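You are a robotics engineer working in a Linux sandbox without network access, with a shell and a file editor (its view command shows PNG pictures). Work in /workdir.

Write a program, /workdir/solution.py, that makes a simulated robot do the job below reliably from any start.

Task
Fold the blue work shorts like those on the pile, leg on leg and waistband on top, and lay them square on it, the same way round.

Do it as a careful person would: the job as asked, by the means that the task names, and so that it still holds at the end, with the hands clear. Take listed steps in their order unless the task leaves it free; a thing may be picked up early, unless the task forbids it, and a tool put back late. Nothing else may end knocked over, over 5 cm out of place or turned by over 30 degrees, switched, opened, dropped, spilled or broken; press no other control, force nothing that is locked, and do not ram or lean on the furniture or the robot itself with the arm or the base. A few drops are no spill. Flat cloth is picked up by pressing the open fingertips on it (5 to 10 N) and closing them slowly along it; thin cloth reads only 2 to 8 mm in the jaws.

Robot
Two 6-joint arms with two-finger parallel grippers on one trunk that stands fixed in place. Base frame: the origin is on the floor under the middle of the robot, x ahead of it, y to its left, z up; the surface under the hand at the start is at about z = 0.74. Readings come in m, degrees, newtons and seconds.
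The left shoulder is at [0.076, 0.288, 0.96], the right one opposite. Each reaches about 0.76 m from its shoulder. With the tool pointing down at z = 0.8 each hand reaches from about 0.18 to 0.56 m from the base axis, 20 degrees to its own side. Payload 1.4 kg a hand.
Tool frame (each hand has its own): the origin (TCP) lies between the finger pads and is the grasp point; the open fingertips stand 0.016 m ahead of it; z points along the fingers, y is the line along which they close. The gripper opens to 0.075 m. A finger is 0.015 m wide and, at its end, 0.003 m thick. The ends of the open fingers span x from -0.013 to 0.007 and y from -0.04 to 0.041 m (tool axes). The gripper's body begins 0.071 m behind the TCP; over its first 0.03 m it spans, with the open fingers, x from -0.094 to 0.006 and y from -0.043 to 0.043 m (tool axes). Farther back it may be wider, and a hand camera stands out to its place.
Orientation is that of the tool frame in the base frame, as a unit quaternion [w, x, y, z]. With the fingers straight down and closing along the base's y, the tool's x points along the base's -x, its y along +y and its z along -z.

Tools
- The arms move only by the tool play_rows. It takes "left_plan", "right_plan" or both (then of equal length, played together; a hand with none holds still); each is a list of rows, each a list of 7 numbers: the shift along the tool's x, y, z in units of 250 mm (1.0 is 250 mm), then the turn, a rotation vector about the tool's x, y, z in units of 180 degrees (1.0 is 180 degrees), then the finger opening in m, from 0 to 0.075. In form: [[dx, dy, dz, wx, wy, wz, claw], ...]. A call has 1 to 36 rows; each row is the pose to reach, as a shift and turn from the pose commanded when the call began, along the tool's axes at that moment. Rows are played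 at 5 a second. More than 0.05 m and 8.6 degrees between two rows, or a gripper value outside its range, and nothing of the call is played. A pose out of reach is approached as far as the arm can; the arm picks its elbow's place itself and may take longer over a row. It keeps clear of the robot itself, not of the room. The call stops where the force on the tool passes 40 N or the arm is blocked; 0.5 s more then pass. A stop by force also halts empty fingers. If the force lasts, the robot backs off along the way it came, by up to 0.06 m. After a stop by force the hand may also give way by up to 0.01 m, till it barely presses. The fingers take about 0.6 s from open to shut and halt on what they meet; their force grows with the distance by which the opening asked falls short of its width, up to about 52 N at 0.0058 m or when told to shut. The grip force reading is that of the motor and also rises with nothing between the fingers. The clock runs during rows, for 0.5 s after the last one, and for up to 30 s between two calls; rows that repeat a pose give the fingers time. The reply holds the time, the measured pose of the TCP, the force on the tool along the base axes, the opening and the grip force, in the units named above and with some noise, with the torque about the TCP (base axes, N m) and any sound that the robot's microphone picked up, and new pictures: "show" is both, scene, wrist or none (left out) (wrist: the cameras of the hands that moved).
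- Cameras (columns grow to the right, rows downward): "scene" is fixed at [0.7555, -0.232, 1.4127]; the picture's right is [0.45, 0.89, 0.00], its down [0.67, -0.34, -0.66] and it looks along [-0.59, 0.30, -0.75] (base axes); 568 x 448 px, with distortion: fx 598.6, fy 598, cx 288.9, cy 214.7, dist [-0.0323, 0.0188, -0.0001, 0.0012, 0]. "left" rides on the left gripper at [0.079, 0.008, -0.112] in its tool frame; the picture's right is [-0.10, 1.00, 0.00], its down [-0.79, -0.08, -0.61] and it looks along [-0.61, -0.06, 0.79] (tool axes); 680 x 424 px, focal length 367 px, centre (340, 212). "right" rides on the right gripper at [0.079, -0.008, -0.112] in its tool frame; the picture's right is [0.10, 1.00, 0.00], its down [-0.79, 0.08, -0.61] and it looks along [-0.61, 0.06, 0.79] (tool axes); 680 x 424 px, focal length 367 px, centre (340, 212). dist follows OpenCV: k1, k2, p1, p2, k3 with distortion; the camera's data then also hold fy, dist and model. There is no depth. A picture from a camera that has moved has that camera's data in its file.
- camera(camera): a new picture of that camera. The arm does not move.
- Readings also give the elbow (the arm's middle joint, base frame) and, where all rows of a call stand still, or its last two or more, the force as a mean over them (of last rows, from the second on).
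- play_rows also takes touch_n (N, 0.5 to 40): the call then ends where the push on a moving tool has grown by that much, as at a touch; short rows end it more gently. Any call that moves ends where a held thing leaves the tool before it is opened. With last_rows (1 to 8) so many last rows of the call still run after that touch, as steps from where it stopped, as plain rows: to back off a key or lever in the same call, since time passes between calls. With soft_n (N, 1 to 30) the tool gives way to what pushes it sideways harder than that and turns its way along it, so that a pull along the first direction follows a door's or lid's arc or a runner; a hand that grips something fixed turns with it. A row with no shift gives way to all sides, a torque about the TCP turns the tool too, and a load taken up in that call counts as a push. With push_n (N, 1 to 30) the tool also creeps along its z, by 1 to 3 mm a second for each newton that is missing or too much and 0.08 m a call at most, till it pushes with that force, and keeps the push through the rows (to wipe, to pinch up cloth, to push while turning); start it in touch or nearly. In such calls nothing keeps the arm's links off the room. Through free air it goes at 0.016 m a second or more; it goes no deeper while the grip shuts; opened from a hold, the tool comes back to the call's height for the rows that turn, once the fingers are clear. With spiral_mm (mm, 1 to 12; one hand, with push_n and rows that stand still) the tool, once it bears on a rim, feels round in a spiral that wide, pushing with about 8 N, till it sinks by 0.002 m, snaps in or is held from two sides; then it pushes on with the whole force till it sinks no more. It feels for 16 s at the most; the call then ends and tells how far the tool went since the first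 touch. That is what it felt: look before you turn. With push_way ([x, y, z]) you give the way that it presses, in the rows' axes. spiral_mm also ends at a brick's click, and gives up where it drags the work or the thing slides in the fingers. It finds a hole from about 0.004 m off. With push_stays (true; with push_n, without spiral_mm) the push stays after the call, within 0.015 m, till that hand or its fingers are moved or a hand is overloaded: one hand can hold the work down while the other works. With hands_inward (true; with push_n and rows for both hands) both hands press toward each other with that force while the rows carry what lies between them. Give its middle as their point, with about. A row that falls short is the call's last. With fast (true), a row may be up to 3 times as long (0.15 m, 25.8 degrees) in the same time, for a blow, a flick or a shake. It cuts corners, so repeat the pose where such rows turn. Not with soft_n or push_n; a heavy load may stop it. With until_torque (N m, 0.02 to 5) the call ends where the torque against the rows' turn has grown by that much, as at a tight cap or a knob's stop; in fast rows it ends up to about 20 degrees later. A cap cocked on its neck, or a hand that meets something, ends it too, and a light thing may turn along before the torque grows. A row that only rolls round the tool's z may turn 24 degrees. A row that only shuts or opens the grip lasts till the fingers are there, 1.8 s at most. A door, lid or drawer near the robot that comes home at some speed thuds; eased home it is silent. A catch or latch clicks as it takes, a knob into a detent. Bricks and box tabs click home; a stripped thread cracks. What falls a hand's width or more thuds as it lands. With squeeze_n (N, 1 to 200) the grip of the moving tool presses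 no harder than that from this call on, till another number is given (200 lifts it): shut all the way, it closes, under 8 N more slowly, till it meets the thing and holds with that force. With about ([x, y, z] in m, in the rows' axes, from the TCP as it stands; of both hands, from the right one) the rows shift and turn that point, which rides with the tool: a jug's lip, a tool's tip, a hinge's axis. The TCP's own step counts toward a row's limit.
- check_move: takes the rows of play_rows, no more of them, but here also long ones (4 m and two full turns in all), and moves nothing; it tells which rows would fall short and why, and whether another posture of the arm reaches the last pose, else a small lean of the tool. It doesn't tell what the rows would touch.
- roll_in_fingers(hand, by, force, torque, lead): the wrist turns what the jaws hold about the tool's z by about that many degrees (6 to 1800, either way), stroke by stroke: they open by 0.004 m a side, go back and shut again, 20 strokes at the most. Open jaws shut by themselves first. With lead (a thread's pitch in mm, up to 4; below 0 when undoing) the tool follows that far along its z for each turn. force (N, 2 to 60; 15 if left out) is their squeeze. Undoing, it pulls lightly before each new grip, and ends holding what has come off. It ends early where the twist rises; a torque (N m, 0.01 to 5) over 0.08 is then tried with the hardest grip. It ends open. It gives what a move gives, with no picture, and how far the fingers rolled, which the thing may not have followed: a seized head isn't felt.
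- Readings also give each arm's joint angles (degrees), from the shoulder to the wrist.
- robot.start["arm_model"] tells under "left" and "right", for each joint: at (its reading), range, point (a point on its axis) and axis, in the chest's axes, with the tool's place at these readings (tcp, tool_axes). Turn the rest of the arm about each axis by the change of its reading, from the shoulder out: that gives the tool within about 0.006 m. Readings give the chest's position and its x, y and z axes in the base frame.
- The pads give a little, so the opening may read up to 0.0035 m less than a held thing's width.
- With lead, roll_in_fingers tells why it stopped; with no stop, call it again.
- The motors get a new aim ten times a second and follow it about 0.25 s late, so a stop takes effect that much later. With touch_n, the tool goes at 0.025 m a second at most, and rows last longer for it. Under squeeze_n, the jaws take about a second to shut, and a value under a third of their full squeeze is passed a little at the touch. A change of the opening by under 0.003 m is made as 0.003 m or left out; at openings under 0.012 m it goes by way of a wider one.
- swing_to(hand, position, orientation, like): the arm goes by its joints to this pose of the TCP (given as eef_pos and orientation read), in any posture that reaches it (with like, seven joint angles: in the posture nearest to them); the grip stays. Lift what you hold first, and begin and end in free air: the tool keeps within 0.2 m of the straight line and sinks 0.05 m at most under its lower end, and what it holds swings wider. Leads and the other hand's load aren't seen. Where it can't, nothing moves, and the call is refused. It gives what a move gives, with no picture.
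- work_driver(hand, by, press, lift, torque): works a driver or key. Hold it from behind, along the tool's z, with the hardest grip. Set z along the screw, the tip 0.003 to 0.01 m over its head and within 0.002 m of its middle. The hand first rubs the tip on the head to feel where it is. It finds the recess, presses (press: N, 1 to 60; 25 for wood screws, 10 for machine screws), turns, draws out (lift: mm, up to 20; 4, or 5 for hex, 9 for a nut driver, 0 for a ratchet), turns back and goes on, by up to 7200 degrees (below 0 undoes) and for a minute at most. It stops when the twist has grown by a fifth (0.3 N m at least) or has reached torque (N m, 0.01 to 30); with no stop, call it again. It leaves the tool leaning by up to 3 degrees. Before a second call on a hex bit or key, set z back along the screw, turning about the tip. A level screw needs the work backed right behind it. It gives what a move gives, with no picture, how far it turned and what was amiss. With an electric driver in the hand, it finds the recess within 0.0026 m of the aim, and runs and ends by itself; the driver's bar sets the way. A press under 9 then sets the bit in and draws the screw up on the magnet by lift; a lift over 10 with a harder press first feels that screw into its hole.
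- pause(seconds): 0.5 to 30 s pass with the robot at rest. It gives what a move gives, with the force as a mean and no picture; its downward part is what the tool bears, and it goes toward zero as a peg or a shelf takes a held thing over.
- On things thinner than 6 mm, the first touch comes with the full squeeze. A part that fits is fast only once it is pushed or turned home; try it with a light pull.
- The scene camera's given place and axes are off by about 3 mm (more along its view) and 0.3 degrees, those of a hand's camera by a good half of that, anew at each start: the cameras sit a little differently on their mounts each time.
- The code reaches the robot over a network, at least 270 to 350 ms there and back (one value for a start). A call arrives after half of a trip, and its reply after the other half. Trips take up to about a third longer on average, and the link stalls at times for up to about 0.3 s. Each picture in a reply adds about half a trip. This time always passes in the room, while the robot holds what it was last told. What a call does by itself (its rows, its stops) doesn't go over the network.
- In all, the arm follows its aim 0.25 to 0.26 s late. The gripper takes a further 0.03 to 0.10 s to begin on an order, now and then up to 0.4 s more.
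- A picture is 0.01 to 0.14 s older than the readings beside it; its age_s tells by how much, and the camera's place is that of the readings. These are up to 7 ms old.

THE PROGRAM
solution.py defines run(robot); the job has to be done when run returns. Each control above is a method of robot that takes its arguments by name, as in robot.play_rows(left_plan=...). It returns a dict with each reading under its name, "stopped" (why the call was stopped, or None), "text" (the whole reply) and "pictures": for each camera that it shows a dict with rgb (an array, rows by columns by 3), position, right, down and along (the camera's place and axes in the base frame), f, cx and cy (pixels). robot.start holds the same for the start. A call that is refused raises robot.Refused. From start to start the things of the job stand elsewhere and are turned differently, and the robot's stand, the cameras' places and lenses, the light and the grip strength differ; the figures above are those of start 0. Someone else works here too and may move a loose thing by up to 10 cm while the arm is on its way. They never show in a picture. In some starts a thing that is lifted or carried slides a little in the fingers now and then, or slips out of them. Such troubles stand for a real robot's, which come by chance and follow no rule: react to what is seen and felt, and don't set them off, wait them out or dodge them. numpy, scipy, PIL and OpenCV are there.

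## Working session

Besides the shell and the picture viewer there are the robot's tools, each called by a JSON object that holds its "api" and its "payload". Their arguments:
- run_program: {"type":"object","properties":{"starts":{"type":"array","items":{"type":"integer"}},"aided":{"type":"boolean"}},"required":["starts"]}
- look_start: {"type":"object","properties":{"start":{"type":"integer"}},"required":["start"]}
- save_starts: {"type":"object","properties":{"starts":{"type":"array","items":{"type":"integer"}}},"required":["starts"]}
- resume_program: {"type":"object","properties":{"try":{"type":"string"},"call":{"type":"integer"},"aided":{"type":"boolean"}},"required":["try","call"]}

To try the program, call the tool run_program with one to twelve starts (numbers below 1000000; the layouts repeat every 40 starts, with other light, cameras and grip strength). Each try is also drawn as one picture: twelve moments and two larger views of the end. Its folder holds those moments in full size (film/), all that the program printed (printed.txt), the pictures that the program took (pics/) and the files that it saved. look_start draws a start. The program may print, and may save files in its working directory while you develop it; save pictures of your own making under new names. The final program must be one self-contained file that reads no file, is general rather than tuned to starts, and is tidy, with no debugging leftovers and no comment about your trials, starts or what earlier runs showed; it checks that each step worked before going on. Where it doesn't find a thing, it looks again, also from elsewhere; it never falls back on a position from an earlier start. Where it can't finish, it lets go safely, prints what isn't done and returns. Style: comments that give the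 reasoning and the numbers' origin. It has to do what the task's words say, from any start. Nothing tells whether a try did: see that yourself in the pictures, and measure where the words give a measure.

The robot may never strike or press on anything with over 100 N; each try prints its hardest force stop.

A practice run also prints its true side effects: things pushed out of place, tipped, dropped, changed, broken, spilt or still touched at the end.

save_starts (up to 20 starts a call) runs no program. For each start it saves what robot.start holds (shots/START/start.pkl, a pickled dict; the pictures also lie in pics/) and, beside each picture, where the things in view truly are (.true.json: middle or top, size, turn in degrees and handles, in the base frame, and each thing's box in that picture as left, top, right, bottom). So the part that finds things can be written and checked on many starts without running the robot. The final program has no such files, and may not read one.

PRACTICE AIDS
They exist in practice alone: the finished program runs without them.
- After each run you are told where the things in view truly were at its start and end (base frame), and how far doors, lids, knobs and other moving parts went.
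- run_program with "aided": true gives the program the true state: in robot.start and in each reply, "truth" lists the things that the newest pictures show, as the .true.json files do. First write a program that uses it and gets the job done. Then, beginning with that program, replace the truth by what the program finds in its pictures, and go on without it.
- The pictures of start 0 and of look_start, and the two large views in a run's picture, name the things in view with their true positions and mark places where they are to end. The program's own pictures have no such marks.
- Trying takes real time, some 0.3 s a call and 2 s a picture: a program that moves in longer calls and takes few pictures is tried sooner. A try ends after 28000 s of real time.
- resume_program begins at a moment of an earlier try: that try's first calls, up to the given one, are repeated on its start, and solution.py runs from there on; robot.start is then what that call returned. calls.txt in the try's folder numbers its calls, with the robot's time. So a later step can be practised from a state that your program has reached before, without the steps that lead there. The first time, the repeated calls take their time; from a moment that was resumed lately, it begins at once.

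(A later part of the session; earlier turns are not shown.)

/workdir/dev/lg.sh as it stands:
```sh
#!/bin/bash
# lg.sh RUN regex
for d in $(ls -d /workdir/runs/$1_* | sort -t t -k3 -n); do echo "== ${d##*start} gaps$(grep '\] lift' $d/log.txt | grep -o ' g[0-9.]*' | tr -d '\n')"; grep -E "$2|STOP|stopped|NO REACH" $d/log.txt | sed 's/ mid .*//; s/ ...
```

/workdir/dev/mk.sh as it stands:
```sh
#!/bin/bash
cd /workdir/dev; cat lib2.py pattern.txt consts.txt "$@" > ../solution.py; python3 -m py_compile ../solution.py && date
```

```bash
cd /workdir/d2; ls -la; cat mk.sh; cat p1_base.py p2_see.py
```

```text
total 128
drwxr-xr-x 2 agent agent  4096 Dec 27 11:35 .
drwxr-xr-x 9 agent agent  4096 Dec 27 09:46 ..
-rw-r--r-- 1 agent agent  4920 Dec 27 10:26 dev.py
-rw-r--r-- 1 agent agent  3005 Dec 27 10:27 dry.py
-rwxr-xr-x 1 agent agent   326 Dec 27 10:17 lg.sh
-rwxr-xr-x 1 agent agent   144 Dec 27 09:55 mk.sh
-rw-r--r-- 1 agent agent  2678 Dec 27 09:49 off.py
-rw-r--r-- 1 agent agent   972 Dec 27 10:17 ov.py
-rw-r--r-- 1 agent agent  1939 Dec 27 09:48 p1_base.py
-rw-r--r-- 1 agent agent 12475 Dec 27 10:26 p2_see.py
-rw-r--r-- 1 agent agent  9531 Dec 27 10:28 p3_move.py
-rw-r--r-- 1 agent agent 10900 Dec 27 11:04 p4_steps.py
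-rw-r--r-- 1 agent agent  1098 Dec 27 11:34 sm.py
-rw-r--r-- 1 agent agent   183 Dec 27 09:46 sym.py
-rw-r--r-- 1 agent agent   623 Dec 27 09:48 t1.py
-rw-r--r-- 1 agent agent  1224 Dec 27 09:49 t2.py
-rw-r--r-- 1 agent agent   232 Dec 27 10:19 t3.py
-rw-r--r-- 1 agent agent   999 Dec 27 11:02 t4.py
-rw-r--r-- 1 agent agent   356 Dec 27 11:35 t5.py
-rw-r--r-- 1 agent agent  1268 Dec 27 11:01 t6.py
-rw-r--r-- 1 agent agent   886 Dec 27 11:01 t7.py
-rw-r--r-- 1 agent agent  1682 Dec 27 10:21 vis.py
-rw-r--r-- 1 agent agent  4105 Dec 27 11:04 x1.py
#!/bin/bash
cd /workdir/d2; cat p1_base.py p2_see.py p3_move.py p4_steps.py "$@" > ../solution.py; python3 -m py_compile ../solution.py && date
from collections import namedtuple

import cv2
import numpy as np
from scipy.ndimage import map_coordinates
from scipy.spatial import cKDTree
from scipy.spatial.transform import Rotation

HANDS = ("left", "right")
SIDE = {"left": 1, "right": -1}
TABLE = 0.74                      # height of the table top, from the task
ZERO = np.zeros(3)


class Failed(Exception):
    """A step did not work; the text says what was seen or felt."""


# ---------------------------------------------------------------- geometry

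def vec(*values):
    return np.array(values, float)


def up(height):
    return vec(0, 0, height)


def rotation(vector):
    return cv2.Rodrigues(np.asarray(vector, float))[0]


def rotation_vector(matrix):
    return Rotation.from_matrix(matrix).as_rotvec()


def about_z(degrees):
    return rotation(up(np.radians(degrees)))


def toward(heading):
    return about_z(heading)[:, 0]


def heading_of(vector):
    return np.degrees(np.arctan2(vector[1], vector[0]))


def lean(degrees, heading):
    """The turn that swings downward fingers out toward a heading."""
    return rotation(np.radians(degrees) * toward(heading - 90))


def pointing_down(heading, tilt=0.0):
    """Fingers down, closing across the heading; the hand's camera looks along it."""
    return lean(tilt, heading) @ about_z(heading) @ np.diag([-1.0, 1.0, -1.0])


class Frame:
    """A place and a heading on the table: u ahead, v to the left, z above the top."""

    def __init__(self, origin, heading):
        self.origin = vec(origin[0], origin[1], TABLE)
        self.heading = heading
        self.axes = about_z(heading)
        self.u, self.v = self.axes[:, 0], self.axes[:, 1]

    def __call__(self, u, v, z=0.0):
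        return self.origin + self.axes @ vec(u, v, z)

    def local(self, points):
        return (points - self.origin) @ self.axes

    def at(self, u, v, turn=0.0):
        return Frame(self(u, v), self.heading + turn)


# ---------------------------------------------------------------- outlines

class Outline:
    """An outline as points 2 mm apart, with outward normals.

    A camera above the thing sees the top of its rim against the table, a camera
    beside it the foot of the rim, so each point has both heights.
    """

    def __init__(self, points, normals, top, foot):
        self.points, self.normals, self.top, self.foot = points, normals, top, foot
        self.tree = cKDTree(points)

    @classmethod
    def polygon(cls, corners):
        """From anticlockwise corners (u, v, top, foot) in mm."""
        ring = np.vstack([corners, corners[:1]]) / 1000
        run = np.r_[0, np.cumsum(np.linalg.norm(np.diff(ring[:, :2], axis=0), axis=1))]
        dense = np.stack([np.interp(np.arange(0, run[-1], 0.002), run, c) for c in ring.T], 1)
        along = np.roll(dense[:, :2], -1, 0) - np.roll(dense[:, :2], 1, 0)
        along /= np.linalg.norm(along, axis=1)[:, None]
        return cls(dense[:, :2], along[:, ::-1] * (1, -1), dense[:, 2], dense[:, 3])

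    def part(self, wanted):
        keep = wanted(*self.points.T)
        return Outline(self.points[keep], self.normals[keep], self.top[keep], self.foot[keep])

    def raised(self, height):
        return Outline(self.points, self.normals, self.top + height, self.foot + height)


# The left half of the flat shorts (u, v, height in mm), measured in calibrated pictures:
# from the crotch along the inner seam, the hem, the side seam and the waistband.
LEFT_HALF = vec((293, 1, 2), (299, 9, 2), (318, 17, 2), (474, 34, 3), (480, 44, 4), (480, 272, 4),
                (482, 304, 7), (480, 313, 7), (472, 315, 6), (314, 301, 4), (304, 297, 4),
                (287, 285, 4), (264, 284, 4), (230, 278, 4), (183, 265, 5), (150, 253, 5),
                (95, 228, 5), (44, 199, 5), (6, 197, 8), (0, 190, 7), (2, 150, 4))[:, [0, 1, 2, 2]]
RIGHT_HALF = LEFT_HALF[::-1] * (1, -1, 1, 1)
FLAT = Outline.polygon(np.vstack([RIGHT_HALF, LEFT_HALF]))
WAIST = FLAT.part(lambda u, v: u < 0.14)
HEM_CORNER = FLAT.part(lambda u, v: (u > 0.38) & (v > 0.2))
HALF = Outline.polygon(np.vstack([RIGHT_HALF[:-2] * (1, 1, 0, 0) + (0, 0, 8, 3),
                                  [(290, -4, 9, 4), (0, -4, 11, 6)]]))
LEGS = HALF.part(lambda u, v: u > 0.35)
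BAND = HALF.part(lambda u, v: u < 0.14)
# A folded pair, measured on the pile; its frame is at the near left corner, where both folds meet.
PACKET = Outline.polygon(vec((0, 0, 18, 8), (0, -279, 18, 8), (30, -288, 12, 3), (194, -302, 8, 3),
                             (194, -212, 8, 3), (218, -190, 22, 8), (262, -188, 22, 6), (262, 0, 20, 6)))
MIDDLE = vec(0.131, -0.151)


# ---------------------------------------------------------------- seeing

class View:
    """One picture, reduced to cloth and table pixels and the rays along their border."""

    def __init__(self, picture, hand=None, pivot=None, lever=None):
        self.hand, self.lever = hand, lever
        self.given = (np.array(picture["position"]),
                      np.array([picture["right"], picture["down"], picture["along"]]))
        self.pivot = self.given[0] if pivot is None else pivot
        self.position, self.axes = self.given
        self.focal = vec(picture["f"], picture.get("fy", picture["f"]))
        self.centre = vec(picture["cx"], picture["cy"])
        self.distortion = np.array(picture.get("dist", np.zeros(5)))
        image = cv2.GaussianBlur(picture["rgb"].astype(np.float32), (0, 0), 0.8)
        red, blue = image[..., 0], image[..., 2]
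        blueness = (blue - red) / (blue + red + 8)
        bare = (blueness < 0.04) & (red > 75)
        grey = ((blueness < 0.17) & ~bare & (image.max(2) < 110)).astype(np.uint8)
        robot = cv2.dilate(cv2.morphologyEx(grey, cv2.MORPH_OPEN, np.ones((5, 5))), np.ones((7, 7)))
        self.kind = ((blueness > 0.13) * 1.0 - bare).astype(np.float32) * (robot == 0)
        pixels, outward = self._border(red, blue, blueness)
        self.border, self.beyond = self._rays(pixels), self._rays(pixels + 3 * outward)

    @staticmethod
    def _border(red, blue, blueness):
        """Sub-pixel points, and their outward directions, where cloth meets bright table."""
        cloth = (blueness > 0.13).astype(np.uint8)
        rim = np.argwhere(cloth > cv2.erode(cloth, np.ones((3, 3))))[::3]
        slope = np.stack(np.gradient(cv2.GaussianBlur(cloth.astype(np.float32), (0, 0), 2)), -1)
        outward = -slope[rim[:, 0], rim[:, 1]]
        outward /= np.linalg.norm(outward, axis=1)[:, None] + 1e-9
        steps = np.arange(-5, 5.1, 0.5)
        across = np.moveaxis(rim[:, None] + steps[:, None] * outward[:, None], -1, 0)
        tint, light, level = (map_coordinates(a, across, order=1, mode="nearest")
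                              for a in (blueness, red, red - 0.8 * blue))
        middle = (level[:, 2] + level[:, -3]) / 2
        row, step = np.arange(len(rim)), np.argmax(level > middle[:, None], 1).clip(1)
        before, after = level[row, step - 1], level[row, step]
        offset = steps[step - 1] + 0.5 * (middle - before) / (after - before + 1e-9)
        clean = ((tint[:, 0] > 0.15) & (tint[:, -1] < 0.02) & (np.abs(offset) < 3)
                 & (light[:, -1] > np.maximum(80, 1.6 * light[:, 0])))
        return (rim + offset[:, None] * outward)[clean, ::-1], outward[clean, ::-1]

    def _rays(self, pixels):
        plane = (pixels - self.centre) / self.focal
        if len(plane):
            plane = cv2.undistortPoints(plane[:, None], np.eye(3), self.distortion)[:, 0]
        return np.c_[plane, np.ones(len(plane))]

    def correct(self, twist):
        """Turn the camera about its pivot and shift it, from the place that was given."""
        turn = rotation(twist[:3])
        self.position = self.pivot + turn @ (self.given[0] - self.pivot) + twist[3:]
        self.axes = self.given[1] @ turn.T

    def shows(self, points):
        """For a grid of points: 1 where cloth is seen, -1 where bare table, 0 where neither."""
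        seen = (points - self.position) @ self.axes.T
        plane = seen[..., :2] / np.maximum(seen[..., 2:], 1e-3)
        square = np.minimum((plane ** 2).sum(-1, keepdims=True), 1)
        plane = plane * (1 + self.distortion[0] * square + self.distortion[1] * square ** 2)
        pixel = np.clip(plane * self.focal + self.centre, -9, 9999).astype(np.float32)
        return cv2.remap(self.kind, pixel[..., 0], pixel[..., 1], cv2.INTER_NEAREST)

    def _hit(self, rays, height):
        return self.position + rays * ((TABLE + height - self.position[2]) / rays[:, 2])[:, None]

    def match(self, outline, frame, scale):
        """Pair the border with an outline. Gives for each border point where it lies, the
        direction in which its miss grows, the miss, a weight, and its outline point."""
        down = (self.border @ self.axes)[:, 2] < -0.2
        rays, beyond = self.border[down] @ self.axes, self.beyond[down] @ self.axes
        height = outline.top.mean()
        for _ in range(3):
            places = self._hit(rays, height)
            distance, nearest = outline.tree.query(frame.local(places)[:, :2])
            normals = outline.normals[nearest] @ frame.axes[:2, :2].T
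            slant = -(normals * rays[:, :2]).sum(1) / rays[:, 2]
            used, height = height, np.where(slant > 0, outline.top[nearest], outline.foot[nearest])
        facing = ((self._hit(beyond, used) - places)[:, :2] * normals).sum(1) > 0
        miss = ((frame.local(places)[:, :2] - outline.points[nearest]) * outline.normals[nearest]).sum(1)
        gradient = np.c_[normals, slant]
        noise = (np.linalg.norm(places - self.position, axis=1) / self.focal[0] * np.hypot(1, slant)
                 + 0.25 * np.abs(slant) * (outline.top - outline.foot)[nearest] + 0.0005)
        weight = facing / (1 + (distance / (scale + noise)) ** 2) ** 2 / (noise + scale / 2) ** 2 / 3
        return places, gradient, miss, weight, np.where(facing & (distance < 0.005 + noise), nearest, -1)


CELL = 0.005
GRID = np.stack(np.meshgrid(np.arange(0, 1.1, CELL), np.arange(-1.1, 1.0, CELL), [TABLE],
                            indexing="ij"), -1)[:, :, 0]


def evidence(views, height):
    """A map of the table: 1 cloth, -1 bare, 0 unseen. Cloth can hide bare table but
    bare table cannot hide cloth, so a view of the table counts double."""
    seen = np.array([view.shows(GRID + up(height)) for view in views])
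    return np.sign((seen > 0).sum(0) - 2 * (seen < 0).sum(0))


def search(views, outline, guess, reach, turn, margin):
    """The frame near a guess with most cloth just inside the outline and table just outside."""
    seen = evidence(views, outline.foot.mean())
    middle = outline.points.mean(0)
    points, normals = outline.points[::6] - middle, outline.normals[::6]
    probes = np.vstack([points - margin * normals, points + margin * normals])
    wanted = np.repeat([1, -1], len(points))
    steps = np.arange(-reach, reach + 1e-6, margin / 2)
    centres = guess(*middle)[:2] + np.stack(np.meshgrid(steps, steps), -1).reshape(-1, 2)
    best = (-np.inf, guess)
    for heading in guess.heading + np.arange(-turn, turn + 1e-6, 2.5):
        spots = centres[:, None] + probes @ about_z(heading)[:2, :2].T
        cells = np.rint((spots - GRID[0, 0, :2]) / CELL).astype(int).clip(0, np.array(seen.shape) - 1)
        score = seen[cells[..., 0], cells[..., 1]] @ wanted
        if score.max() > best[0]:
            best = (score.max(), Frame(centres[score == score.max()].mean(0), heading).at(*-middle))
    return best[1]


def frame_slopes(places, gradient, frame):
    """How the misses change with the frame's shift along x and y and its turn."""
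    return -np.c_[gradient[:, :2], np.cross(places - frame.origin, gradient)[:, 2]]


def moved(frame, step):
    return Frame(frame.origin[:2] + step[:2], frame.heading + np.degrees(step[2]))


def support(views, outline, frame):
    """The share of the outline, in 2 cm pieces, along which a border is seen."""
    hits = np.concatenate([view.match(outline, frame, 0.003)[4] for view in views])
    return len(np.unique(hits[hits >= 0] // 10)) / np.ceil(len(outline.points) / 10)


def fit(views, outline, frame, scales=(0.012, 0.008, 0.006, 0.004, 0.003, 0.003)):
    """Refine a frame by Gauss-Newton on the border, trusting far-off points ever less."""
    for scale in scales:
        normal, pull = np.diag(1 / vec(0.02, 0.02, 0.1) ** 2), np.zeros(3)
        for view in views:
            places, gradient, miss, weight, _ = view.match(outline, frame, scale)
            slopes = frame_slopes(places, gradient, frame)
            normal += slopes.T @ (slopes * weight[:, None])
            pull += slopes.T @ (weight * miss)
        frame = moved(frame, -np.linalg.solve(normal, pull))
    return frame


def locate(views, outline, guess, reach=0.12, turn=20):
    """The frame of an outline near a guess, and how much of the outline bears it out."""
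    frame = fit(views, outline, search(views, outline, guess, reach, turn, 0.014))
    return frame, support(views, outline, frame)


def calibrate(views, frame):
    """Fit the flat shorts and both arms' errors to all views at once."""
    arm = np.r_[0.015, 0.015, 0.015, 0.03, 0.025, 0.04, [0.003] * 3, [0.002] * 3]
    own = [np.repeat((0.003, 0.0012) if view.hand else (0.005, 0.003), 3) for view in views]
    spread = np.concatenate([vec(0.1, 0.1, 0.3), arm, arm] + own)
    levers = np.zeros((len(views), 6, len(spread)))
    for i, view in enumerate(views):
        levers[i, :, 27 + 6 * i:33 + 6 * i] = np.eye(6)
        if view.hand:
            first = 3 + 12 * HANDS.index(view.hand)
            levers[i, :, first:first + 12] = view.lever
    state = np.zeros(len(spread))
    for scale in (0.03, 0.03, 0.02, 0.015, 0.01, 0.006, 0.004, 0.002, 0.0015, 0.0012, 0.0012):
        normal, pull = np.diag(1 / spread ** 2), state / spread ** 2
        for view, lever in zip(views, levers):
            view.correct(lever @ state)
            places, gradient, miss, weight, _ = view.match(FLAT, frame, scale)
            slopes = np.c_[np.cross(places - view.pivot, gradient), gradient] @ lever
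            slopes[:, :3] = frame_slopes(places, gradient, frame)
            normal += slopes.T @ (slopes * weight[:, None])
            pull += slopes.T @ (weight * miss)
        state -= np.linalg.solve(normal, pull)
        frame, state[:3] = moved(frame, state[:3]), 0
    return frame, {"left": state[3:15], "right": state[15:27]}
```

```bash
cd /workdir/d2; cat p3_move.py
```

```text
# ---------------------------------------------------------------- moving

TIP = vec(-0.003, 0, 0.016)       # middle of the fingertips in the tool frame, from the task
STIFFNESS = vec(80, 80, 80, 11, 11, 11)   # N m / rad of the joints, from presses on the table
JOINTS = [0, 1, 3, 4, 5, 6]       # the third of the seven readings is no joint

# A waypoint: fingertip place, tool orientation, opening, force on the cloth. None keeps a value.
Way = namedtuple("Way", "tip axes gap force", defaults=(None,) * 4)


class Arm:
    """Kinematics from the robot's arm model, and the arm's errors once they are known."""

    def __init__(self, model, chest):
        self.at = np.radians(model["at"])[JOINTS]
        self.points = np.array(model["point"])[JOINTS] + chest
        self.axes = np.array(model["axis"])[JOINTS]
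        self.axes /= np.linalg.norm(self.axes, axis=1)[:, None]
        self.tcp = np.array(model["tcp"]) + chest
        self.tool = Rotation.from_matrix(np.array(model["tool_axes"]).T).as_matrix()
        self.least, self.most = np.radians(np.array(model["range"])[JOINTS] + (3, -3)).T
        self.least[2] = np.radians(35)
        self.error = np.zeros(12)

    def forward(self, angles):
        """The TCP, the tool's axes and the Jacobian (turn, then shift)."""
        turn, shift, points, axes = np.eye(3), np.zeros(3), [], []
        for point, axis, change in zip(self.points, self.axes, angles - self.at):
            points.append(turn @ point + shift)
            axes.append(turn @ axis)
            joint = rotation(axis * change)
            turn, shift = turn @ joint, shift + turn @ (point - joint @ point)
        tcp = turn @ self.tcp + shift
        return tcp, turn @ self.tool, np.hstack([axes, np.cross(axes, tcp - np.array(points))]).T

    def bearing(self, place):
        return heading_of(place - self.points[0])

    def inverse(self, tcp, axes, angles=None):
        """Joint angles for a pose, elbow up, and whether they reach it."""
        if angles is None:
            angles = np.radians([self.bearing(tcp) * self.axes[0, 2], 25, 90, 55, 90, 0])
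        scale = np.repeat([0.3, 1.0], 3)
        for _ in range(40):
            now, tool, jacobian = self.forward(angles)
            miss = scale * np.r_[cv2.Rodrigues(axes @ tool.T)[0][:, 0], tcp - now]
            if np.linalg.norm(miss) < 3e-4:
                return angles, True
            jacobian *= scale[:, None]
            step = jacobian.T @ np.linalg.solve(jacobian @ jacobian.T + 1e-4 * np.eye(6), miss)
            step = np.clip(angles + step * min(1, 0.5 / np.abs(step).max()), self.least, self.most) - angles
            if np.abs(step).max() < 1e-4:
                break
            angles = angles + step
        return angles, False

    def reaching(self, tip, axes, heading=None):
        """The orientation, leaned outward no more than it takes for the fingertips to get there."""
        heading = self.bearing(tip) if heading is None else heading
        for tilt in range(0, 76, 3):
            leaned = lean(tilt, heading) @ axes
            if self.inverse(tip - leaned @ TIP, leaned)[1]:
                return leaned
        raise Failed(f"{np.round(tip, 2)} is out of reach")


class Bot:
    """The robot, moved by true fingertip poses and with corrected cameras."""

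    def __init__(self, robot):
        self.robot, self.reply = robot, robot.start
        chest = np.array(robot.start["chest position"])
        self.arms = {hand: Arm(robot.start["arm_model"][hand], chest) for hand in HANDS}
        self.commanded, self.goal, self.lens = {}, {}, {}
        for hand in HANDS:
            tcp, axes = self.reading(hand)
            self.lens[hand] = (robot.start["pictures"][hand]["position"] - tcp) @ axes - TIP
            self.adopt(hand, min(self.gap(hand), 0.075))

    def gap(self, hand):
        return float(self.reply[hand + "_finger_gap"])

    def angles(self, hand):
        return np.radians(self.reply[hand + "_joint angles"])[JOINTS]

    def reading(self, hand):
        w, x, y, z = self.reply[hand + "_orientation"]
        return np.array(self.reply[hand + "_eef_pos"]), Rotation.from_quat([x, y, z, w]).as_matrix()

    def fingertips(self, hand):
        """Where the fingertips truly are, and the tool's true axes."""
        arm, (tcp, axes) = self.arms[hand], self.reading(hand)
        twist = arm.forward(self.angles(hand))[2] @ arm.error[:6]
        axes = rotation(twist[:3]) @ axes
        return tcp + twist[3:] + axes @ TIP, axes

    def adopt(self, hand, gap):
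        """Take the measured pose as the commanded one, as the robot does after a stop."""
        self.commanded[hand] = self.reading(hand)
        self.goal[hand] = Way(*self.fingertips(hand), gap, ZERO)

    def view(self, camera, picture=None):
        picture = self.reply["pictures"][camera] if picture is None else picture
        if camera not in HANDS:
            return View(picture)
        arm, (tcp, axes) = self.arms[camera], self.reading(camera)
        lever = np.zeros((6, 12))
        lever[:, :6] = arm.forward(self.angles(camera))[2]
        lever[:3, 6:9] = lever[3:, 9:] = axes
        lever[3:, 6:9] = np.cross(axes.T, tcp - picture["position"]).T
        view = View(picture, camera, tcp, lever)
        view.correct(lever @ arm.error)
        return view

    def _interpolate(self, ways, step, turn):
        """Waypoints of one or both hands, cut into equally many rows."""
        rows = {hand: [self.goal[hand]] for hand in ways}
        for together in zip(*ways.values()):
            legs, count = [], 1
            for hand, way in zip(ways, together):
                a = rows[hand][-1]
                b = Way(*(old if new is None else new for old, new in zip(a, way)))
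                swing, load = rotation_vector(a.axes.T @ b.axes), np.linalg.norm(b.force - a.force)
                angle = np.linalg.norm(swing)
                count = max(count, (np.linalg.norm(b.tip - a.tip) + 0.016 * angle + 0.006 * load) / step,
                            (np.degrees(angle) + 0.8 * load) / turn)
                legs.append((hand, a, b, swing))
            for hand, a, b, swing in legs:
                for t in np.linspace(0, 1, int(np.ceil(count)) + 1)[1:]:
                    rows[hand].append(Way(a.tip + t * (b.tip - a.tip), a.axes @ rotation(t * swing),
                                          a.gap + t * (b.gap - a.gap), a.force + t * (b.force - a.force)))
        return {hand: row[1:] for hand, row in rows.items()}

    def _commands(self, hand, rows):
        """The poses to ask for: less the arm's errors, plus the joints' give under the force."""
        arm, angles, poses = self.arms[hand], self.angles(hand), []
        for tip, axes, gap, force in rows:
            tcp = tip - axes @ TIP
            angles = arm.inverse(tcp, axes, angles)[0]
            jacobian = arm.forward(angles)[2]
            give = jacobian.T @ np.r_[np.cross(axes @ TIP, force), force] / STIFFNESS
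            twist = jacobian @ (give - arm.error[:6])
            poses.append((tcp + twist[3:], rotation(twist[:3]) @ axes, gap))
        return poses

    def move(self, step=0.045, turn=7.8, look=False, **ways):
        """Move one or both hands through waypoints; with look, return their views at the end."""
        rows = self._interpolate({hand: way + [Way()] * look for hand, way in ways.items()}, step, turn)
        poses = {hand: self._commands(hand, row) for hand, row in rows.items()}
        count = len(next(iter(rows.values())))
        for first in range(0, count, 36):
            last, call = min(first + 36, count), {}
            for hand in ways:
                tcp, axes = self.commanded[hand]
                call[hand + "_plan"] = [
                    np.r_[(p - tcp) @ axes / 0.25, rotation_vector(axes.T @ r) / np.pi, gap].tolist()
                    for p, r, gap in poses[hand][first:last]]
            if look and last == count:
                call["show"] = "wrist"
            self.reply = self.robot.play_rows(**call)
            trouble = self.reply["stopped"] or ("out of reach" in self.reply["text"] and "out of reach")
            for hand in ways:
                self.commanded[hand], self.goal[hand] = poses[hand][last - 1][:2], rows[hand][last - 1]
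                if trouble:
                    self.adopt(hand, self.goal[hand].gap)
            if trouble:
                raise Failed(f"a move was stopped: {trouble}")
        return [self.view(hand) for hand in ways] if look else None

    def travel(self, look=False, **targets):
        """Go through free air with all joints turning evenly, which keeps every pose within reach."""
        ends, ways = {}, {}
        for hand, target in targets.items():
            goal = self.goal[hand]
            target = Way(*(old if new is None else new for old, new in zip(goal._replace(force=ZERO), target)))
            ends[hand] = [self.arms[hand].inverse(w.tip - w.axes @ TIP, w.axes)[0] for w in (goal, target)], target
        count = max(int(np.degrees(np.abs(b - a).max()) / 20) + 1 for (a, b), _ in ends.values())
        for hand, ((a, b), target) in ends.items():
            ways[hand] = []
            for k in np.arange(1, count) / count:
                tcp, axes, _ = self.arms[hand].forward(a + k * (b - a))
                gap = self.goal[hand].gap + k * (target.gap - self.goal[hand].gap)
                ways[hand].append(Way(tcp + axes @ TIP, axes, gap, ZERO))
            ways[hand].append(target)
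        return self.move(look=look, **ways)
```

```bash
cd /workdir/d2; cat p4_steps.py
```

```text
# ---------------------------------------------------------------- skills

PARKED = {hand: Way(vec(0.3, 0.36 * side, 0.95), pointing_down(-65 * side, 3), 0.0) for hand, side in SIDE.items()}


def resting(place, axes, gap, height):
    """The fingertips' middle when their lowest edge is at a height above the table."""
    return vec(place[0], place[1], TABLE + height + 0.01 * abs(axes[2, 0]) + gap / 2 * abs(axes[2, 1]))


def reach(bot, hand, tip, axes, gap=None, force=None, heading=None):
    return Way(tip, bot.arms[hand].reaching(tip, axes, heading), gap, force)


def viewpoint(bot, hand, place, heading, tilt=0.0, height=0.34):
    """The pose that puts a hand's camera over a place; shut fingers hide least."""
    axes = pointing_down(heading, tilt)
    return reach(bot, hand, vec(place[0], place[1], TABLE + height) - axes @ bot.lens[hand], axes, 0.0)


def look_from_both_sides(bot, place, apart=0.27):
    return bot.travel(look=True, **{hand: viewpoint(bot, hand, place + vec(-0.065, side * apart, 0), -78 * side)
                                    for hand, side in SIDE.items()})


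def look_down(bot, place):
    """Two views from nearly straight above, by the right hand, so that the fingers hide different parts."""
    bearing, views = bot.arms["right"].bearing(place), []
    now = heading_of(-bot.goal["right"].axes[:, 0])
    for heading in sorted((bearing - 70, bearing + 70), key=lambda h: abs(h - now)):
        spot = place - 0.05 * toward(bearing) - 0.1 * toward(heading)
        views += bot.travel(look=True, right=viewpoint(bot, "right", spot, heading, -22, 0.43))
    return views


def pinch(bot, hand, place, axes, gap, shift, force, depth, lift=0.03, drive=ZERO):
    """Press the open fingertips on the cloth, shut them along it, lift, and return the gap."""
    press = up(-force)
    bot.travel(**{hand: Way(resting(place, axes, gap, depth + 0.06), axes, gap)})
    bot.move(0.02, **{hand: [Way(resting(place, axes, gap, depth + 0.022)), Way(resting(place, axes, gap, depth)),
                             Way(force=press), Way()]})
    for _ in range(3):
        done = 1 - bot.gap(hand) / gap
        ways = [Way(resting(place + k * shift, axes, gap * (1 - k), depth), axes, gap * (1 - k), press + drive)
                for k in np.arange(1, 9) / 8 if k > done + 0.05 or k == 1]
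        try:
            bot.move(**{hand: ways + [Way()]})
            break
        except Failed:
            continue
    bot.move(0.02, **{hand: [Way(gap=0.0, force=ZERO), Way(bot.goal[hand].tip + up(lift))]})
    return bot.gap(hand)


def gliding(bot, hand, start, end, heading, turn, gap, force, height):
    """Waypoints that come down on the cloth, slide it along under a press, and rise again."""
    along = (end - start) / (np.linalg.norm(end - start) + 0.005)
    ways = []
    for k in np.linspace(0, 1, 4):
        place, facing = start + k * (end - start), heading + k * turn
        axes = bot.arms[hand].reaching(resting(place, np.eye(3), 0, height + 0.03) + 0.01 * toward(facing),
                                       pointing_down(facing), facing)
        ways.append(Way(resting(place, axes, gap, height), axes, gap, up(-force) + 0.3 * force * along))
    first, last = ways[0], ways[-1]
    above = first._replace(tip=first.tip + up(0.06), force=ZERO)
    return above, ([Way(first.tip), Way(force=up(-force))] + ways
                   + [Way(force=up(-force)), Way(force=ZERO), Way(last.tip + up(0.06))])


def glide(bot, hand, start, end, turn=0.0, gap=0.07, force=10, height=0.008):
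    heading = bot.arms[hand].bearing((start + end) / 2) - turn / 2
    above, ways = gliding(bot, hand, start, end, heading, turn, gap, force, height)
    bot.travel(**{hand: above})
    bot.move(0.025, **{hand: ways})


def stroke(bot, start, end):
    glide(bot, "right", start, end, gap=0.0, force=K["stroke"], height=0.008)


# ---------------------------------------------------------------- steps

def survey(bot):
    views = [bot.view(camera) for camera in HANDS + ("scene",)]
    middle = search(views, FLAT, Frame((0.22, 0), 0), 0.24, 30, 0.03)(0.25, 0)[1] / 2
    for x, y, z, heading, tilt in ((0.22, 0.22, 0.985, 0, -8), (0.42, 0.28, 0.955, -75, 0), (0.5, 0.22, 0.865, -10, 8)):
        views += bot.move(look=True, **{hand: [Way(vec(x, middle + side * y, z), pointing_down(side * heading, tilt), 0.075)]
                                        for hand, side in SIDE.items()})
    flat, errors = calibrate(views, search(views, FLAT, Frame((0.22, 0), 0), 0.24, 30, 0.03))
    for hand in HANDS:
        bot.arms[hand].error = errors[hand]
        bot.goal[hand] = Way(*bot.fingertips(hand), 0.075, ZERO)
    note("flat", flat, support(views, FLAT, flat))
    return flat


def bring_to_left_hand(bot, flat):
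    goal = Frame((0.19, 0.185), flat.heading - 3)
    above, ways = {}, {}
    for hand, spot, force, lag in (("left", (0.22, 0.2), 9, 0.012), ("right", (0.23, -0.13), 8, 0.0)):
        start, end = flat(*spot), goal(*spot) + lag * goal.v
        first, last = bot.arms[hand].bearing(start), bot.arms[hand].bearing(end)
        above[hand], ways[hand] = gliding(bot, hand, start, end, first, last - first, 0.05, force, 0.004)
    bot.travel(**above)
    bot.move(0.025, **ways)
    views = bot.travel(look=True, left=Way(goal(0.03, 0.15, 0.23), pointing_down(0, -6), 0.0),
                       right=Way(goal(0.06, -0.25, 0.23), pointing_down(25, -4), 0.0))
    flat, seen = locate(views, FLAT, goal)
    note("slid", flat, seen)
    waist = fit(views, WAIST, flat)
    note("waist", waist, support(views, WAIST, waist))
    return waist


def fold_waist(bot, waist):
    gap, axes = 0.04, pointing_down(waist.heading, -20)
    bot.travel(right=Way(vec(0.33, -0.25, 0.95), pointing_down(35)))
    note("gap", pinch(bot, "left", waist(0.022, 0.177), axes, gap, -gap / 2 * waist.v, 8, 0.003))
    radius = 0.152
    arc = [waist(0.022 - K["wback"] * k, radius * np.cos(k * np.pi) - K["wover"] * k, 0.014 + 0.7 * radius * np.sin(k * np.pi))
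           for k in np.arange(1, 7) / 6]
    bot.move(0.03, left=[reach(bot, "left", tip, axes, heading=-90) for tip in arc])
    tip, out = arc[-1], -waist.v
    axes = bot.arms["left"].reaching(tip + 0.05 * out + up(0.05), axes, -90)
    bot.move(0.025, left=[Way(tip + 0.012 * out, gap=0.03), Way(), Way(tip + 0.05 * out + up(0.004), axes),
                          Way(tip + 0.05 * out + up(0.07))])
    note("W", waist)


def fold_leg(bot, waist):
    gap, inset = K["hgap"], K["hdu"]
    guess = waist.at(0.2, 0.245, 53).at(-0.48, -0.314)
    views = bot.travel(look=True, left=Way(guess(0.44, 0.28, 0.13), pointing_down(guess.heading), 0.075),
                       right=viewpoint(bot, "right", waist(0.25, -0.36), 30, 0, 0.32))
    corner, seen = locate(views[:1], HEM_CORNER, guess, 0.1, 25)
    note("corner", corner, seen)
    leg, seen = locate(views[1:], LEGS, waist, 0.1, 15)
    note("leg", leg, seen)
    bot.travel(right=PARKED["right"])
    note("gap", pinch(bot, "left", corner(0.48 - inset, 0.311 - gap / 2), pointing_down(corner.heading), gap, ZERO, 12, 0.002))
    start, end = resting(bot.goal["left"].tip, np.eye(3), 0, 0.014), leg(0.48 - inset, -0.311 + gap - K["hover"], 0.014)
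    middle, top = (start + end) / 2, waist(0.27, -0.03, 0.16)
    bot.move(0.035, left=[
        reach(bot, "left", middle + (start - middle) * np.cos(k * np.pi) + (top - middle) * np.sin(k * np.pi),
              pointing_down(corner.heading + (leg.heading - corner.heading) * min(1, 1.3 * k)))
        for k in np.arange(1, 9) / 8])
    clear = end - 0.03 * leg.v + vec(-0.012, 0, 0.004)
    bot.move(0.025, left=[Way(end - 0.008 * leg.v, gap=0.03), Way(), reach(bot, "left", clear, pointing_down(leg.heading)),
                          Way(clear + vec(-0.03, 0.02, 0.07))])
    half, seen = locate(look_from_both_sides(bot, leg(0.26, -0.14)), HALF, leg)
    note("half", half, seen)
    return half


def smooth_and_advance(bot, half):
    if K["stroke"] >= 0:
        stroke(bot, half(0.43, -0.24), half(0.455, -0.34))
        stroke(bot, half(0.33, -0.235), half(0.335, -0.325))
        note("stroked", half)
    bot.travel(right=PARKED["right"])
    ahead = max(0.01, 0.26 - half(0, -0.1)[0])
    glide(bot, "left", half(0.3, -0.14), half(0.3 + ahead, -0.14), gap=0.05, force=8)
    half = half.at(ahead, 0)
    views = look_from_both_sides(bot, half(0.2, -0.13))
    half, seen = locate(views, HALF, half)
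    note("half2", half, seen)
    band = fit(views, BAND, half)
    note("band", band, support(views, BAND, band))
    return half, band


def fold_band(bot, half, band):
    gap, inset, across, high = K["bgap"], K["bin"], K["bv"], 0.2
    axes = pointing_down(half.heading - 90)
    place = band(inset + gap / 2, across)
    held, across = inset + gap, half.local(place)[1]
    back = (K["back"] - half(0, across)[0]) / half.u[0]
    aside = across + K["side"] * (0.14 - back)
    legs = half.at(back + 0.4 - held - 0.48, 0.02)
    bot.travel(right=viewpoint(bot, "right", legs(0.2, -0.45), legs.heading + 30, 20, 0.35))
    note("gap", pinch(bot, "left", place, axes, gap, gap / 2 * half.u, K["bforce"], 0.004, 0.04, K["drive"] * half.u))

    def through(frame, points):
        return [reach(bot, "left", frame(u, v, z), lean(tilt, frame.heading) @ axes, heading=frame.heading)
                for u, v, z, tilt in points]
    bot.move(0.03, left=through(half, [(held + 0.02, across, 0.7 * high, 0),
                                       (min(held, back + 0.05), (across + aside) / 2, high, 0), (back, aside, high, 0)]))
    views = bot.move(look=True, right=[Way()])
    legs, seen = locate(views, LEGS, legs, 0.08, 20)
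    note("legs", legs, seen)
    land, v = 0.48 + K["overhang"] - held, K["bv"] + K["left"]
    side_view(bot, legs(land, v)); z0, z1 = K['sweep']
    bot.move(0.03, left=through(legs, [(land - 0.2, v, 0.97 * high, 0), (land - 0.1, v, 0.8 * high, -5),
                                       (land - 0.03, v, 0.45 * high, -10), (land, v, z0, -15)]))
    note("landed", legs); peek(bot)
    a, b, c = through(legs, [(land + 0.01, v, z0 - 0.002, -10), (land + held + 0.015, v, z1, 0), (land + held + 0.015, v, 0.09, 0)])
    bot.move(0.02, left=[a._replace(gap=0.035), Way()]); peek(bot)
    bot.move(0.02, left=[b, c]); peek(bot)
    note("swept", legs)
    guess = legs.at(0.48 - 0.194, -0.005)
    packet, seen = locate(look_from_both_sides(bot, guess(0.13, -0.15)), PACKET, guess)
    note("packet", packet, seen)
    return packet


def find_pile(bot):
    pile = Frame((0.4, -0.52), 0).at(*-MIDDLE)
    for _ in range(3):
        place = pile(*MIDDLE)
        pile, seen = locate(look_down(bot, place), PACKET.raised(0.012), pile, 0.18, 30)
        note("pile", pile, seen)
        if seen > 0.7 and np.linalg.norm(pile(*MIDDLE) - place) < 0.08:
            return Frame(pile(0.135, -0.153), pile.heading + 1).at(*-MIDDLE)
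    raise Failed("no pile")
```

```bash
cd /workdir/d2; cat dev.py x1.py; cat sm.py; cat lg.sh
```

```text
# ================= development hooks
import pickle, time, sys
np.set_printoptions(precision=3, suppress=True, linewidth=200)
D = dict(n=0, bot=None, f=None, t0=time.time(), tag='start')
def log(*a):
    if D['f'] is None: D['f'] = open('log.txt', 'w')
    print(*a, file=D['f'], flush=True)
def truth_line(frame=None):
    T = [t for t in D['bot'].reply.get('truth', []) if 'own_corners' in t]
    if not T: return ''
    t = T[0]; c = np.array(t['own_corners'] + [t['neck']]); c = frame.local(c) if frame else c
    return ' '.join(n + '(' + ' '.join(f'{v*1000:.0f}' for v in p) + ')' for n, p in zip(['HR', 'HL', 'WL', 'WR', 'N'], c)) + f" top {(t['top_z']-TABLE)*1000:.0f}"
def corners_line(frame):
    T = [t for t in D['bot'].reply.get('truth', []) if 'own_corners' in t]
    if not T: return ''
    c = frame.local(np.array(T[0]['corners']))
    return ' '.join('(' + ' '.join(f'{v*1000:.0f}' for v in p) + ')' for p in c)
def note(tag, *a):
    if isinstance(a[0], Frame):
        f = a[0]; log('N', tag, f'({f.origin[0]*1000:.0f} {f.origin[1]*1000:.0f} {f.heading:.1f})', *[np.round(x, 2) for x in a[1:]], truth_line(f))
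    else: log('N', tag, *[np.round(x * 1000, 1) for x in a])
_move, _view, _init = Bot.move, Bot.view, Bot.__init__
def caller():
    f = sys._getframe(2); names = []
    while f and f.f_code.co_name != 'run': names.append(f.f_code.co_name); f = f.f_back
    return [n for n in names if n[0] != '<' and n not in ('move', 'travel', 'finish', 'work')][::-1] or ['run']
def init(s, robot): D['bot'] = s; _init(s, robot)
def move(s, *a, **k):
    who = '/'.join(caller())
    try: return _move(s, *a, **k)
    except Failed as e: log('STOP', who, e, [l[-110:] for l in s.reply['text'].split('\n') if 'out of reach' in l]); raise
    finally:
        L = s.reply; o = f"[{L['clock']:.1f}|{time.time()-D['t0']:.0f}] {who}"
        for h in HANDS:
            if h in k:
                p, R = s.fingertips(h); g = s.goal[h]
                o += f" |{h[0]} {(p*1000).round().astype(int)} e{((p-g[0])*1000).round().astype(int)} F{np.round(L[h+'_wrist_force']).astype(int)} g{s.gap(h)*1000:.1f} q{np.degrees(s.angles(h)).round().astype(int)}"
        log(' '.join(o.split())); t = truth_line()
        if t: log('     T', t)
def view(s, camera, picture=None):
    p = dict(s.reply['pictures'][camera] if picture is None else picture); v = _view(s, camera, picture)
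    p['read'] = {k: x for k, x in s.reply.items() if k not in ('pictures', 'text', 'arm_model')}; p['cam'] = camera
    p['x'] = {h: s.arms[h].error.copy() for h in HANDS}
    p['true'] = dict(position=v.position, right=v.axes[0], down=v.axes[1], along=v.axes[2], **{k: p[k] for k in ('f', 'cx', 'cy', 'fy', 'dist') if k in p})
    pickle.dump(p, open(f"s{D['n']:03d}_{caller()[0].replace('_','')}_{camera[0]}.pkl", 'wb')); D['n'] += 1
    return v
Bot.move, Bot.view, Bot.__init__ = move, view, init
def which(robot):
    p = robot.start['pictures']['scene']['position']
    return min(CAMS, key=lambda k: np.linalg.norm(p - CAMS[k]))
CAMS={0: [0.7555, -0.232, 1.4127], 1: [0.4045, -0.463, 1.2572], 2: [0.4606, 0.5437, 1.2472], 3: [0.7337, -0.2835, 1.3886], 4: [0.4949, -0.4308, 1.3885], 5: [0.7251, -0.1928, 1.4084], 6: [0.5762, 0.4464, 1.3377], 7: [0.7176, -0.0756, 1.4279], 8: [0.6766, 0.3034, 1.4343], 9: [0.6815, 0.3466, 1.3492], 10: [0.5276, 0.4488, 1.2386], 11: [0.5954, -0.2213, 1.4485], 12: [0.533, -0.3794, 1.3516], 13: [0.7742, -0.2322, 1.348], 14: [0.7764, 0.3582, 1.3573], 15: [0.724, -0.4007, 1.2767], 16: [0.7516, -0.2441, 1.3524], 17: [0.6566, -0.4385, 1.266], 18: [0.343, -0.5406, 1.2425], 19: [0.1811, 0.4306, 1.2875], 20: [0.6014, 0.49, 1.2361], 21: [0.7225, -0.2263, 1.4123], 22: [0.7752, 0.2765, 1.2538], 23: [0.6866, -0.2126, 1.426], 24: [0.7625, -0.2795, 1.3359], 25: [0.3643, -0.4901, 1.3105], 26: [0.7112, -0.0929, 1.4329], 27: [0.7393, 0.1721, 1.393], 28: [0.5204, -0.5512, 1.2726], 29: [0.7507, -0.0714, 1.4484], 30: [0.175, 0.4827, 1.3447], 31: [0.7277, 0.0308, 1.4196], 32: [0.6134, 0.3824, 1.4318], 33: [0.762, 0.0506, 1.3926], 34: [0.5904, 0.423, 1.352], 35: [0.3162, 0.4825, 1.2478], 36: [0.8115, -0.2736, 1.3633], 37: [0.7288, 0.0605, 1.4269], 38: [0.7726, 0.0211, 1.3855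], 39: [0.7008, -0.2787, 1.343]}
PILES={0: (0.446, -0.565, -101.0), 1: (0.381, -0.431, -101.0), 2: (0.376, -0.523, -94.0), 3: (0.398, -0.614, -81.0), 4: (0.372, -0.513, -93.0), 5: (0.382, -0.572, -75.0), 6: (0.388, -0.521, -95.0), 7: (0.412, -0.501, -89.0), 8: (0.441, -0.465, -77.0), 9: (0.402, -0.512, -90.0), 10: (0.395, -0.617, -88.0), 11: (0.333, -0.494, -89.0), 13: (0.4, -0.506, -89.0), 14: (0.452, -0.412, -73.0), 21: (0.425, -0.629, -88.0), 23: (0.407, -0.531, -91.0), 24: (0.39, -0.56, -107.0), 26: (0.401, -0.494, -97.0), 29: (0.417, -0.55, -81.0), 30: (0.401, -0.491, -96.0), 31: (0.366, -0.589, -93.0), 32: (0.403, -0.397, -91.0), 33: (0.336, -0.47, -88.0), 34: (0.425, -0.456, -86.0), 39: (0.434, -0.422, -80.0)}

K = dict(stroke=0.5, wback=0.018, wover=0.006, hgap=0.045, hdu=0.03, hover=0.004, bgap=0.065, bin=0.006, bv=-0.11, bforce=16, back=0.25, side=0.14,
         overhang=0.066, left=0.01, sweep=0.022, lam=10, span=0.055, out=0.007, shift=-1, pforce=10, lift=0.075, theta=46, pv=-0.255)
def side_view(bot, p):
    bot.travel(right=reach(bot, 'right', p + vec(-0.03, -0.22, 0.15), lean(42, 90) @ pointing_down(80), 0.075))
def peek(bot): bot.move(look=True, right=[Way()])
def true_pile(bot, F):
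    T = [t for t in bot.reply.get('truth', []) if 'folded' in t['name']]
    log('N truepile', *[np.round(np.r_[F.local(np.array(t['centre']))[:2] * 1000, t['yaw'] + 90 - F.heading], 1) for t in T])
def slide_packet(bot, packet, goal, spot=(0.09, -0.15)):
    glide(bot, 'right', packet(*spot), goal(*spot), turn=goal.heading - packet.heading)
def see_packet(bot, guess):
    f, s = locate(look_down(bot, guess(*MIDDLE)), PACKET, guess, 0.06, 15); note('slid2', f, s); log('N c0', corners_line(f)); return f
def watch(bot, P, tag, f):
    V = bot.travel(look=True, left=viewpoint(bot, 'left', f(0.1, 0.0) + vec(-0.05, 0.27, 0), -70, 18, 0.36))
    g, s = locate(V, PACKET.part(lambda u, v: (v > -0.19) & (u > 0.06)), f, 0.05, 15); log('N', tag, np.round(P.local(g.origin)[:2] * 1000), round(g.heading - P.heading, 1), round(s, 2), corners_line(P))
def transfer(bot, packet, P):
    th = K['theta']; d = toward(P.heading + th); L = 0.305 / np.sin(np.radians(th))
    goal = Frame(P.origin + L * d, P.heading); way = goal.origin - packet.origin
    slide_packet(bot, packet, Frame(goal.origin + 0.016 * way / np.linalg.norm(way), P.heading)); packet = see_packet(bot, goal); log('N start', np.round(P.local(packet.origin)[:2] * 1000), round(packet.heading - P.heading, 1))
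    span, v, lam, out = K['span'], K['pv'], K['lam'], K['out']
    while True:
        axes = lean(lam, packet.heading) @ pointing_down(packet.heading - 88); tip = packet(span / 2, v, 0.06)
        if bot.arms['right'].inverse(tip - axes @ TIP, axes)[1]: break
        lam += 3
    gap = min(0.075, span / np.cos(np.radians(lam))); span = gap * np.cos(np.radians(lam))
    note('gap', pinch(bot, 'right', packet(span / 2 - out, v), axes, gap, K['shift'] * span / 2 * packet.u, K['pforce'], 0.002)); log('N lam', lam, np.round(packet.local(bot.fingertips('right')[0]) * 1000), corners_line(packet)); note('taken', packet)
    s = bot.goal['right'].tip; e = P(0.025, v - 0.02); ax = lean(15, P.heading) @ pointing_down(P.heading - 85); R = lambda p, g=None: reach(bot, 'right', p, ax, g)
    bot.move(0.03, right=[R(s - 0.02 * d + up(0.025)), R(e + (L - 0.13) * d + up(K['lift'])), R(e + 0.11 * d + up(K['lift']))]); watch(bot, P, 'w2', Frame(P.origin + 0.12 * d, P.heading))
    bot.move(0.03, right=[R(e + up(0.05))]); log('N w3', corners_line(P))
    bot.move(0.02, right=[R(e - 0.01 * P.u + up(0.054), 0.035), Way(), R(e - 0.045 * P.u + up(0.06)), R(e - 0.045 * P.u + up(0.13))])
def final(bot, P):
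    bot.travel(left=PARKED['left']); look_down(bot, P(*MIDDLE)); note('end', P); log('N c1', corners_line(P))
def run(robot):
    k = which(robot); bot = Bot(robot)
    G = {'1': dict(bin=0.01, bgap=0.07), '2': dict(bin=0.012, bgap=0.075), '3': dict(bin=0.022, bgap=0.07)}
    S = dict(a=dict(sweep=(0.03, 0.026)), b=dict(sweep=(0.03, 0.045)), c=dict(sweep=(0.04, 0.036)))
    T = dict(p=dict(span=0.05), q=dict(span=0.065), r=dict(span=0.06, shift=0, pforce=7), s=dict(span=0.06, out=0.0, pforce=14))
    g, s, t, dr = {0: '1aq0', 1: '2ap6', 2: '3ar0', 3: '1bs6', 4: '2bq0', 5: '3bp6', 6: '1cr6', 7: '2cs0', 9: '3cq6', 11: '1ap6', 13: '2ar0', 14: '3as0'}[k]
    K.update(G[g]); K.update(S[s]); K.update(T[t]); K['drive'] = int(dr); log('N variant', g, s, t, dr)
    try:
        flat = survey(bot); waist = bring_to_left_hand(bot, flat); fold_waist(bot, waist); half = fold_leg(bot, waist)
        half, band = smooth_and_advance(bot, half); packet = fold_band(bot, half, band)
        bot.travel(left=PARKED['left']); P = find_pile(bot); true_pile(bot, P); transfer(bot, packet, P); final(bot, P)
    except Failed as e: log('N failed', e)
# compact per-start summary
from off import *
import re
def T(l): return np.array([list(map(float,m.split())) for m in re.findall(r'\(([-\d ]+)\)',l)])
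f=lambda x:'('+' '.join(f'{v:.0f}' for v in x)+')'
for d in dirs(sys.argv[1]):
    L=open(d+'/log.txt').read().split('\n');g=lambda t:([l for l in L if l.startswith('N '+t+' ')] or [''])[-1];tr=lambda t:T(g(t)[g(t).index('HR'):]) if 'HR' in g(t) else None
    o=f"{num(d):2d} {g('variant')[10:]} gaps {' '.join(l[6:] for l in L if l.startswith('N gap'))} stops {sum(l.startswith('STOP') for l in L)}"
    u,s=tr('legs'),tr('swept')
    if u is not None: o+=f" | up WL {u[2,2]:.0f} WR {u[3,2]:.0f} NW {u[4,1]-u[3,1]:.0f}"
    if s is not None: o+=f" | WL {f(s[2]-s[0]*(1,0,0))} WR {f(s[3]-s[0]*(1,0,0))} N {f(s[4]-s[0]*(1,0,0))} sup {g('packet').split(') ')[1][:4] if g('packet') else ''}"
    print(o)
    if g('lam'): print('     ',g('truepile')[11:].split(']')[0]+']',g('start')[2:],g('lam')[2:].split(']')[0]+']',g('w2')[2:].split('(')[0],'END',g('c1')[5:],'top',g('end').split('top')[-1])
    if g('failed'): print('     ',g('failed')[:200])
#!/bin/bash
# lg.sh RUN regex [starts]
for d in $(ls -d /workdir/runs/$1_* | sort -t t -k3 -n); do s=${d##*start}; if [ -n "$3" ] && ! [[ ",$3," == *",$s,"* ]]; then continue; fi
echo "== $s gaps$(grep '^N gap' $d/log.txt | cut -c6- | tr -d '\n')"; grep -E "^N ($2)|STOP|failed" $d/log.txt | sed 's/^N //' | cut -c1-170; done
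```

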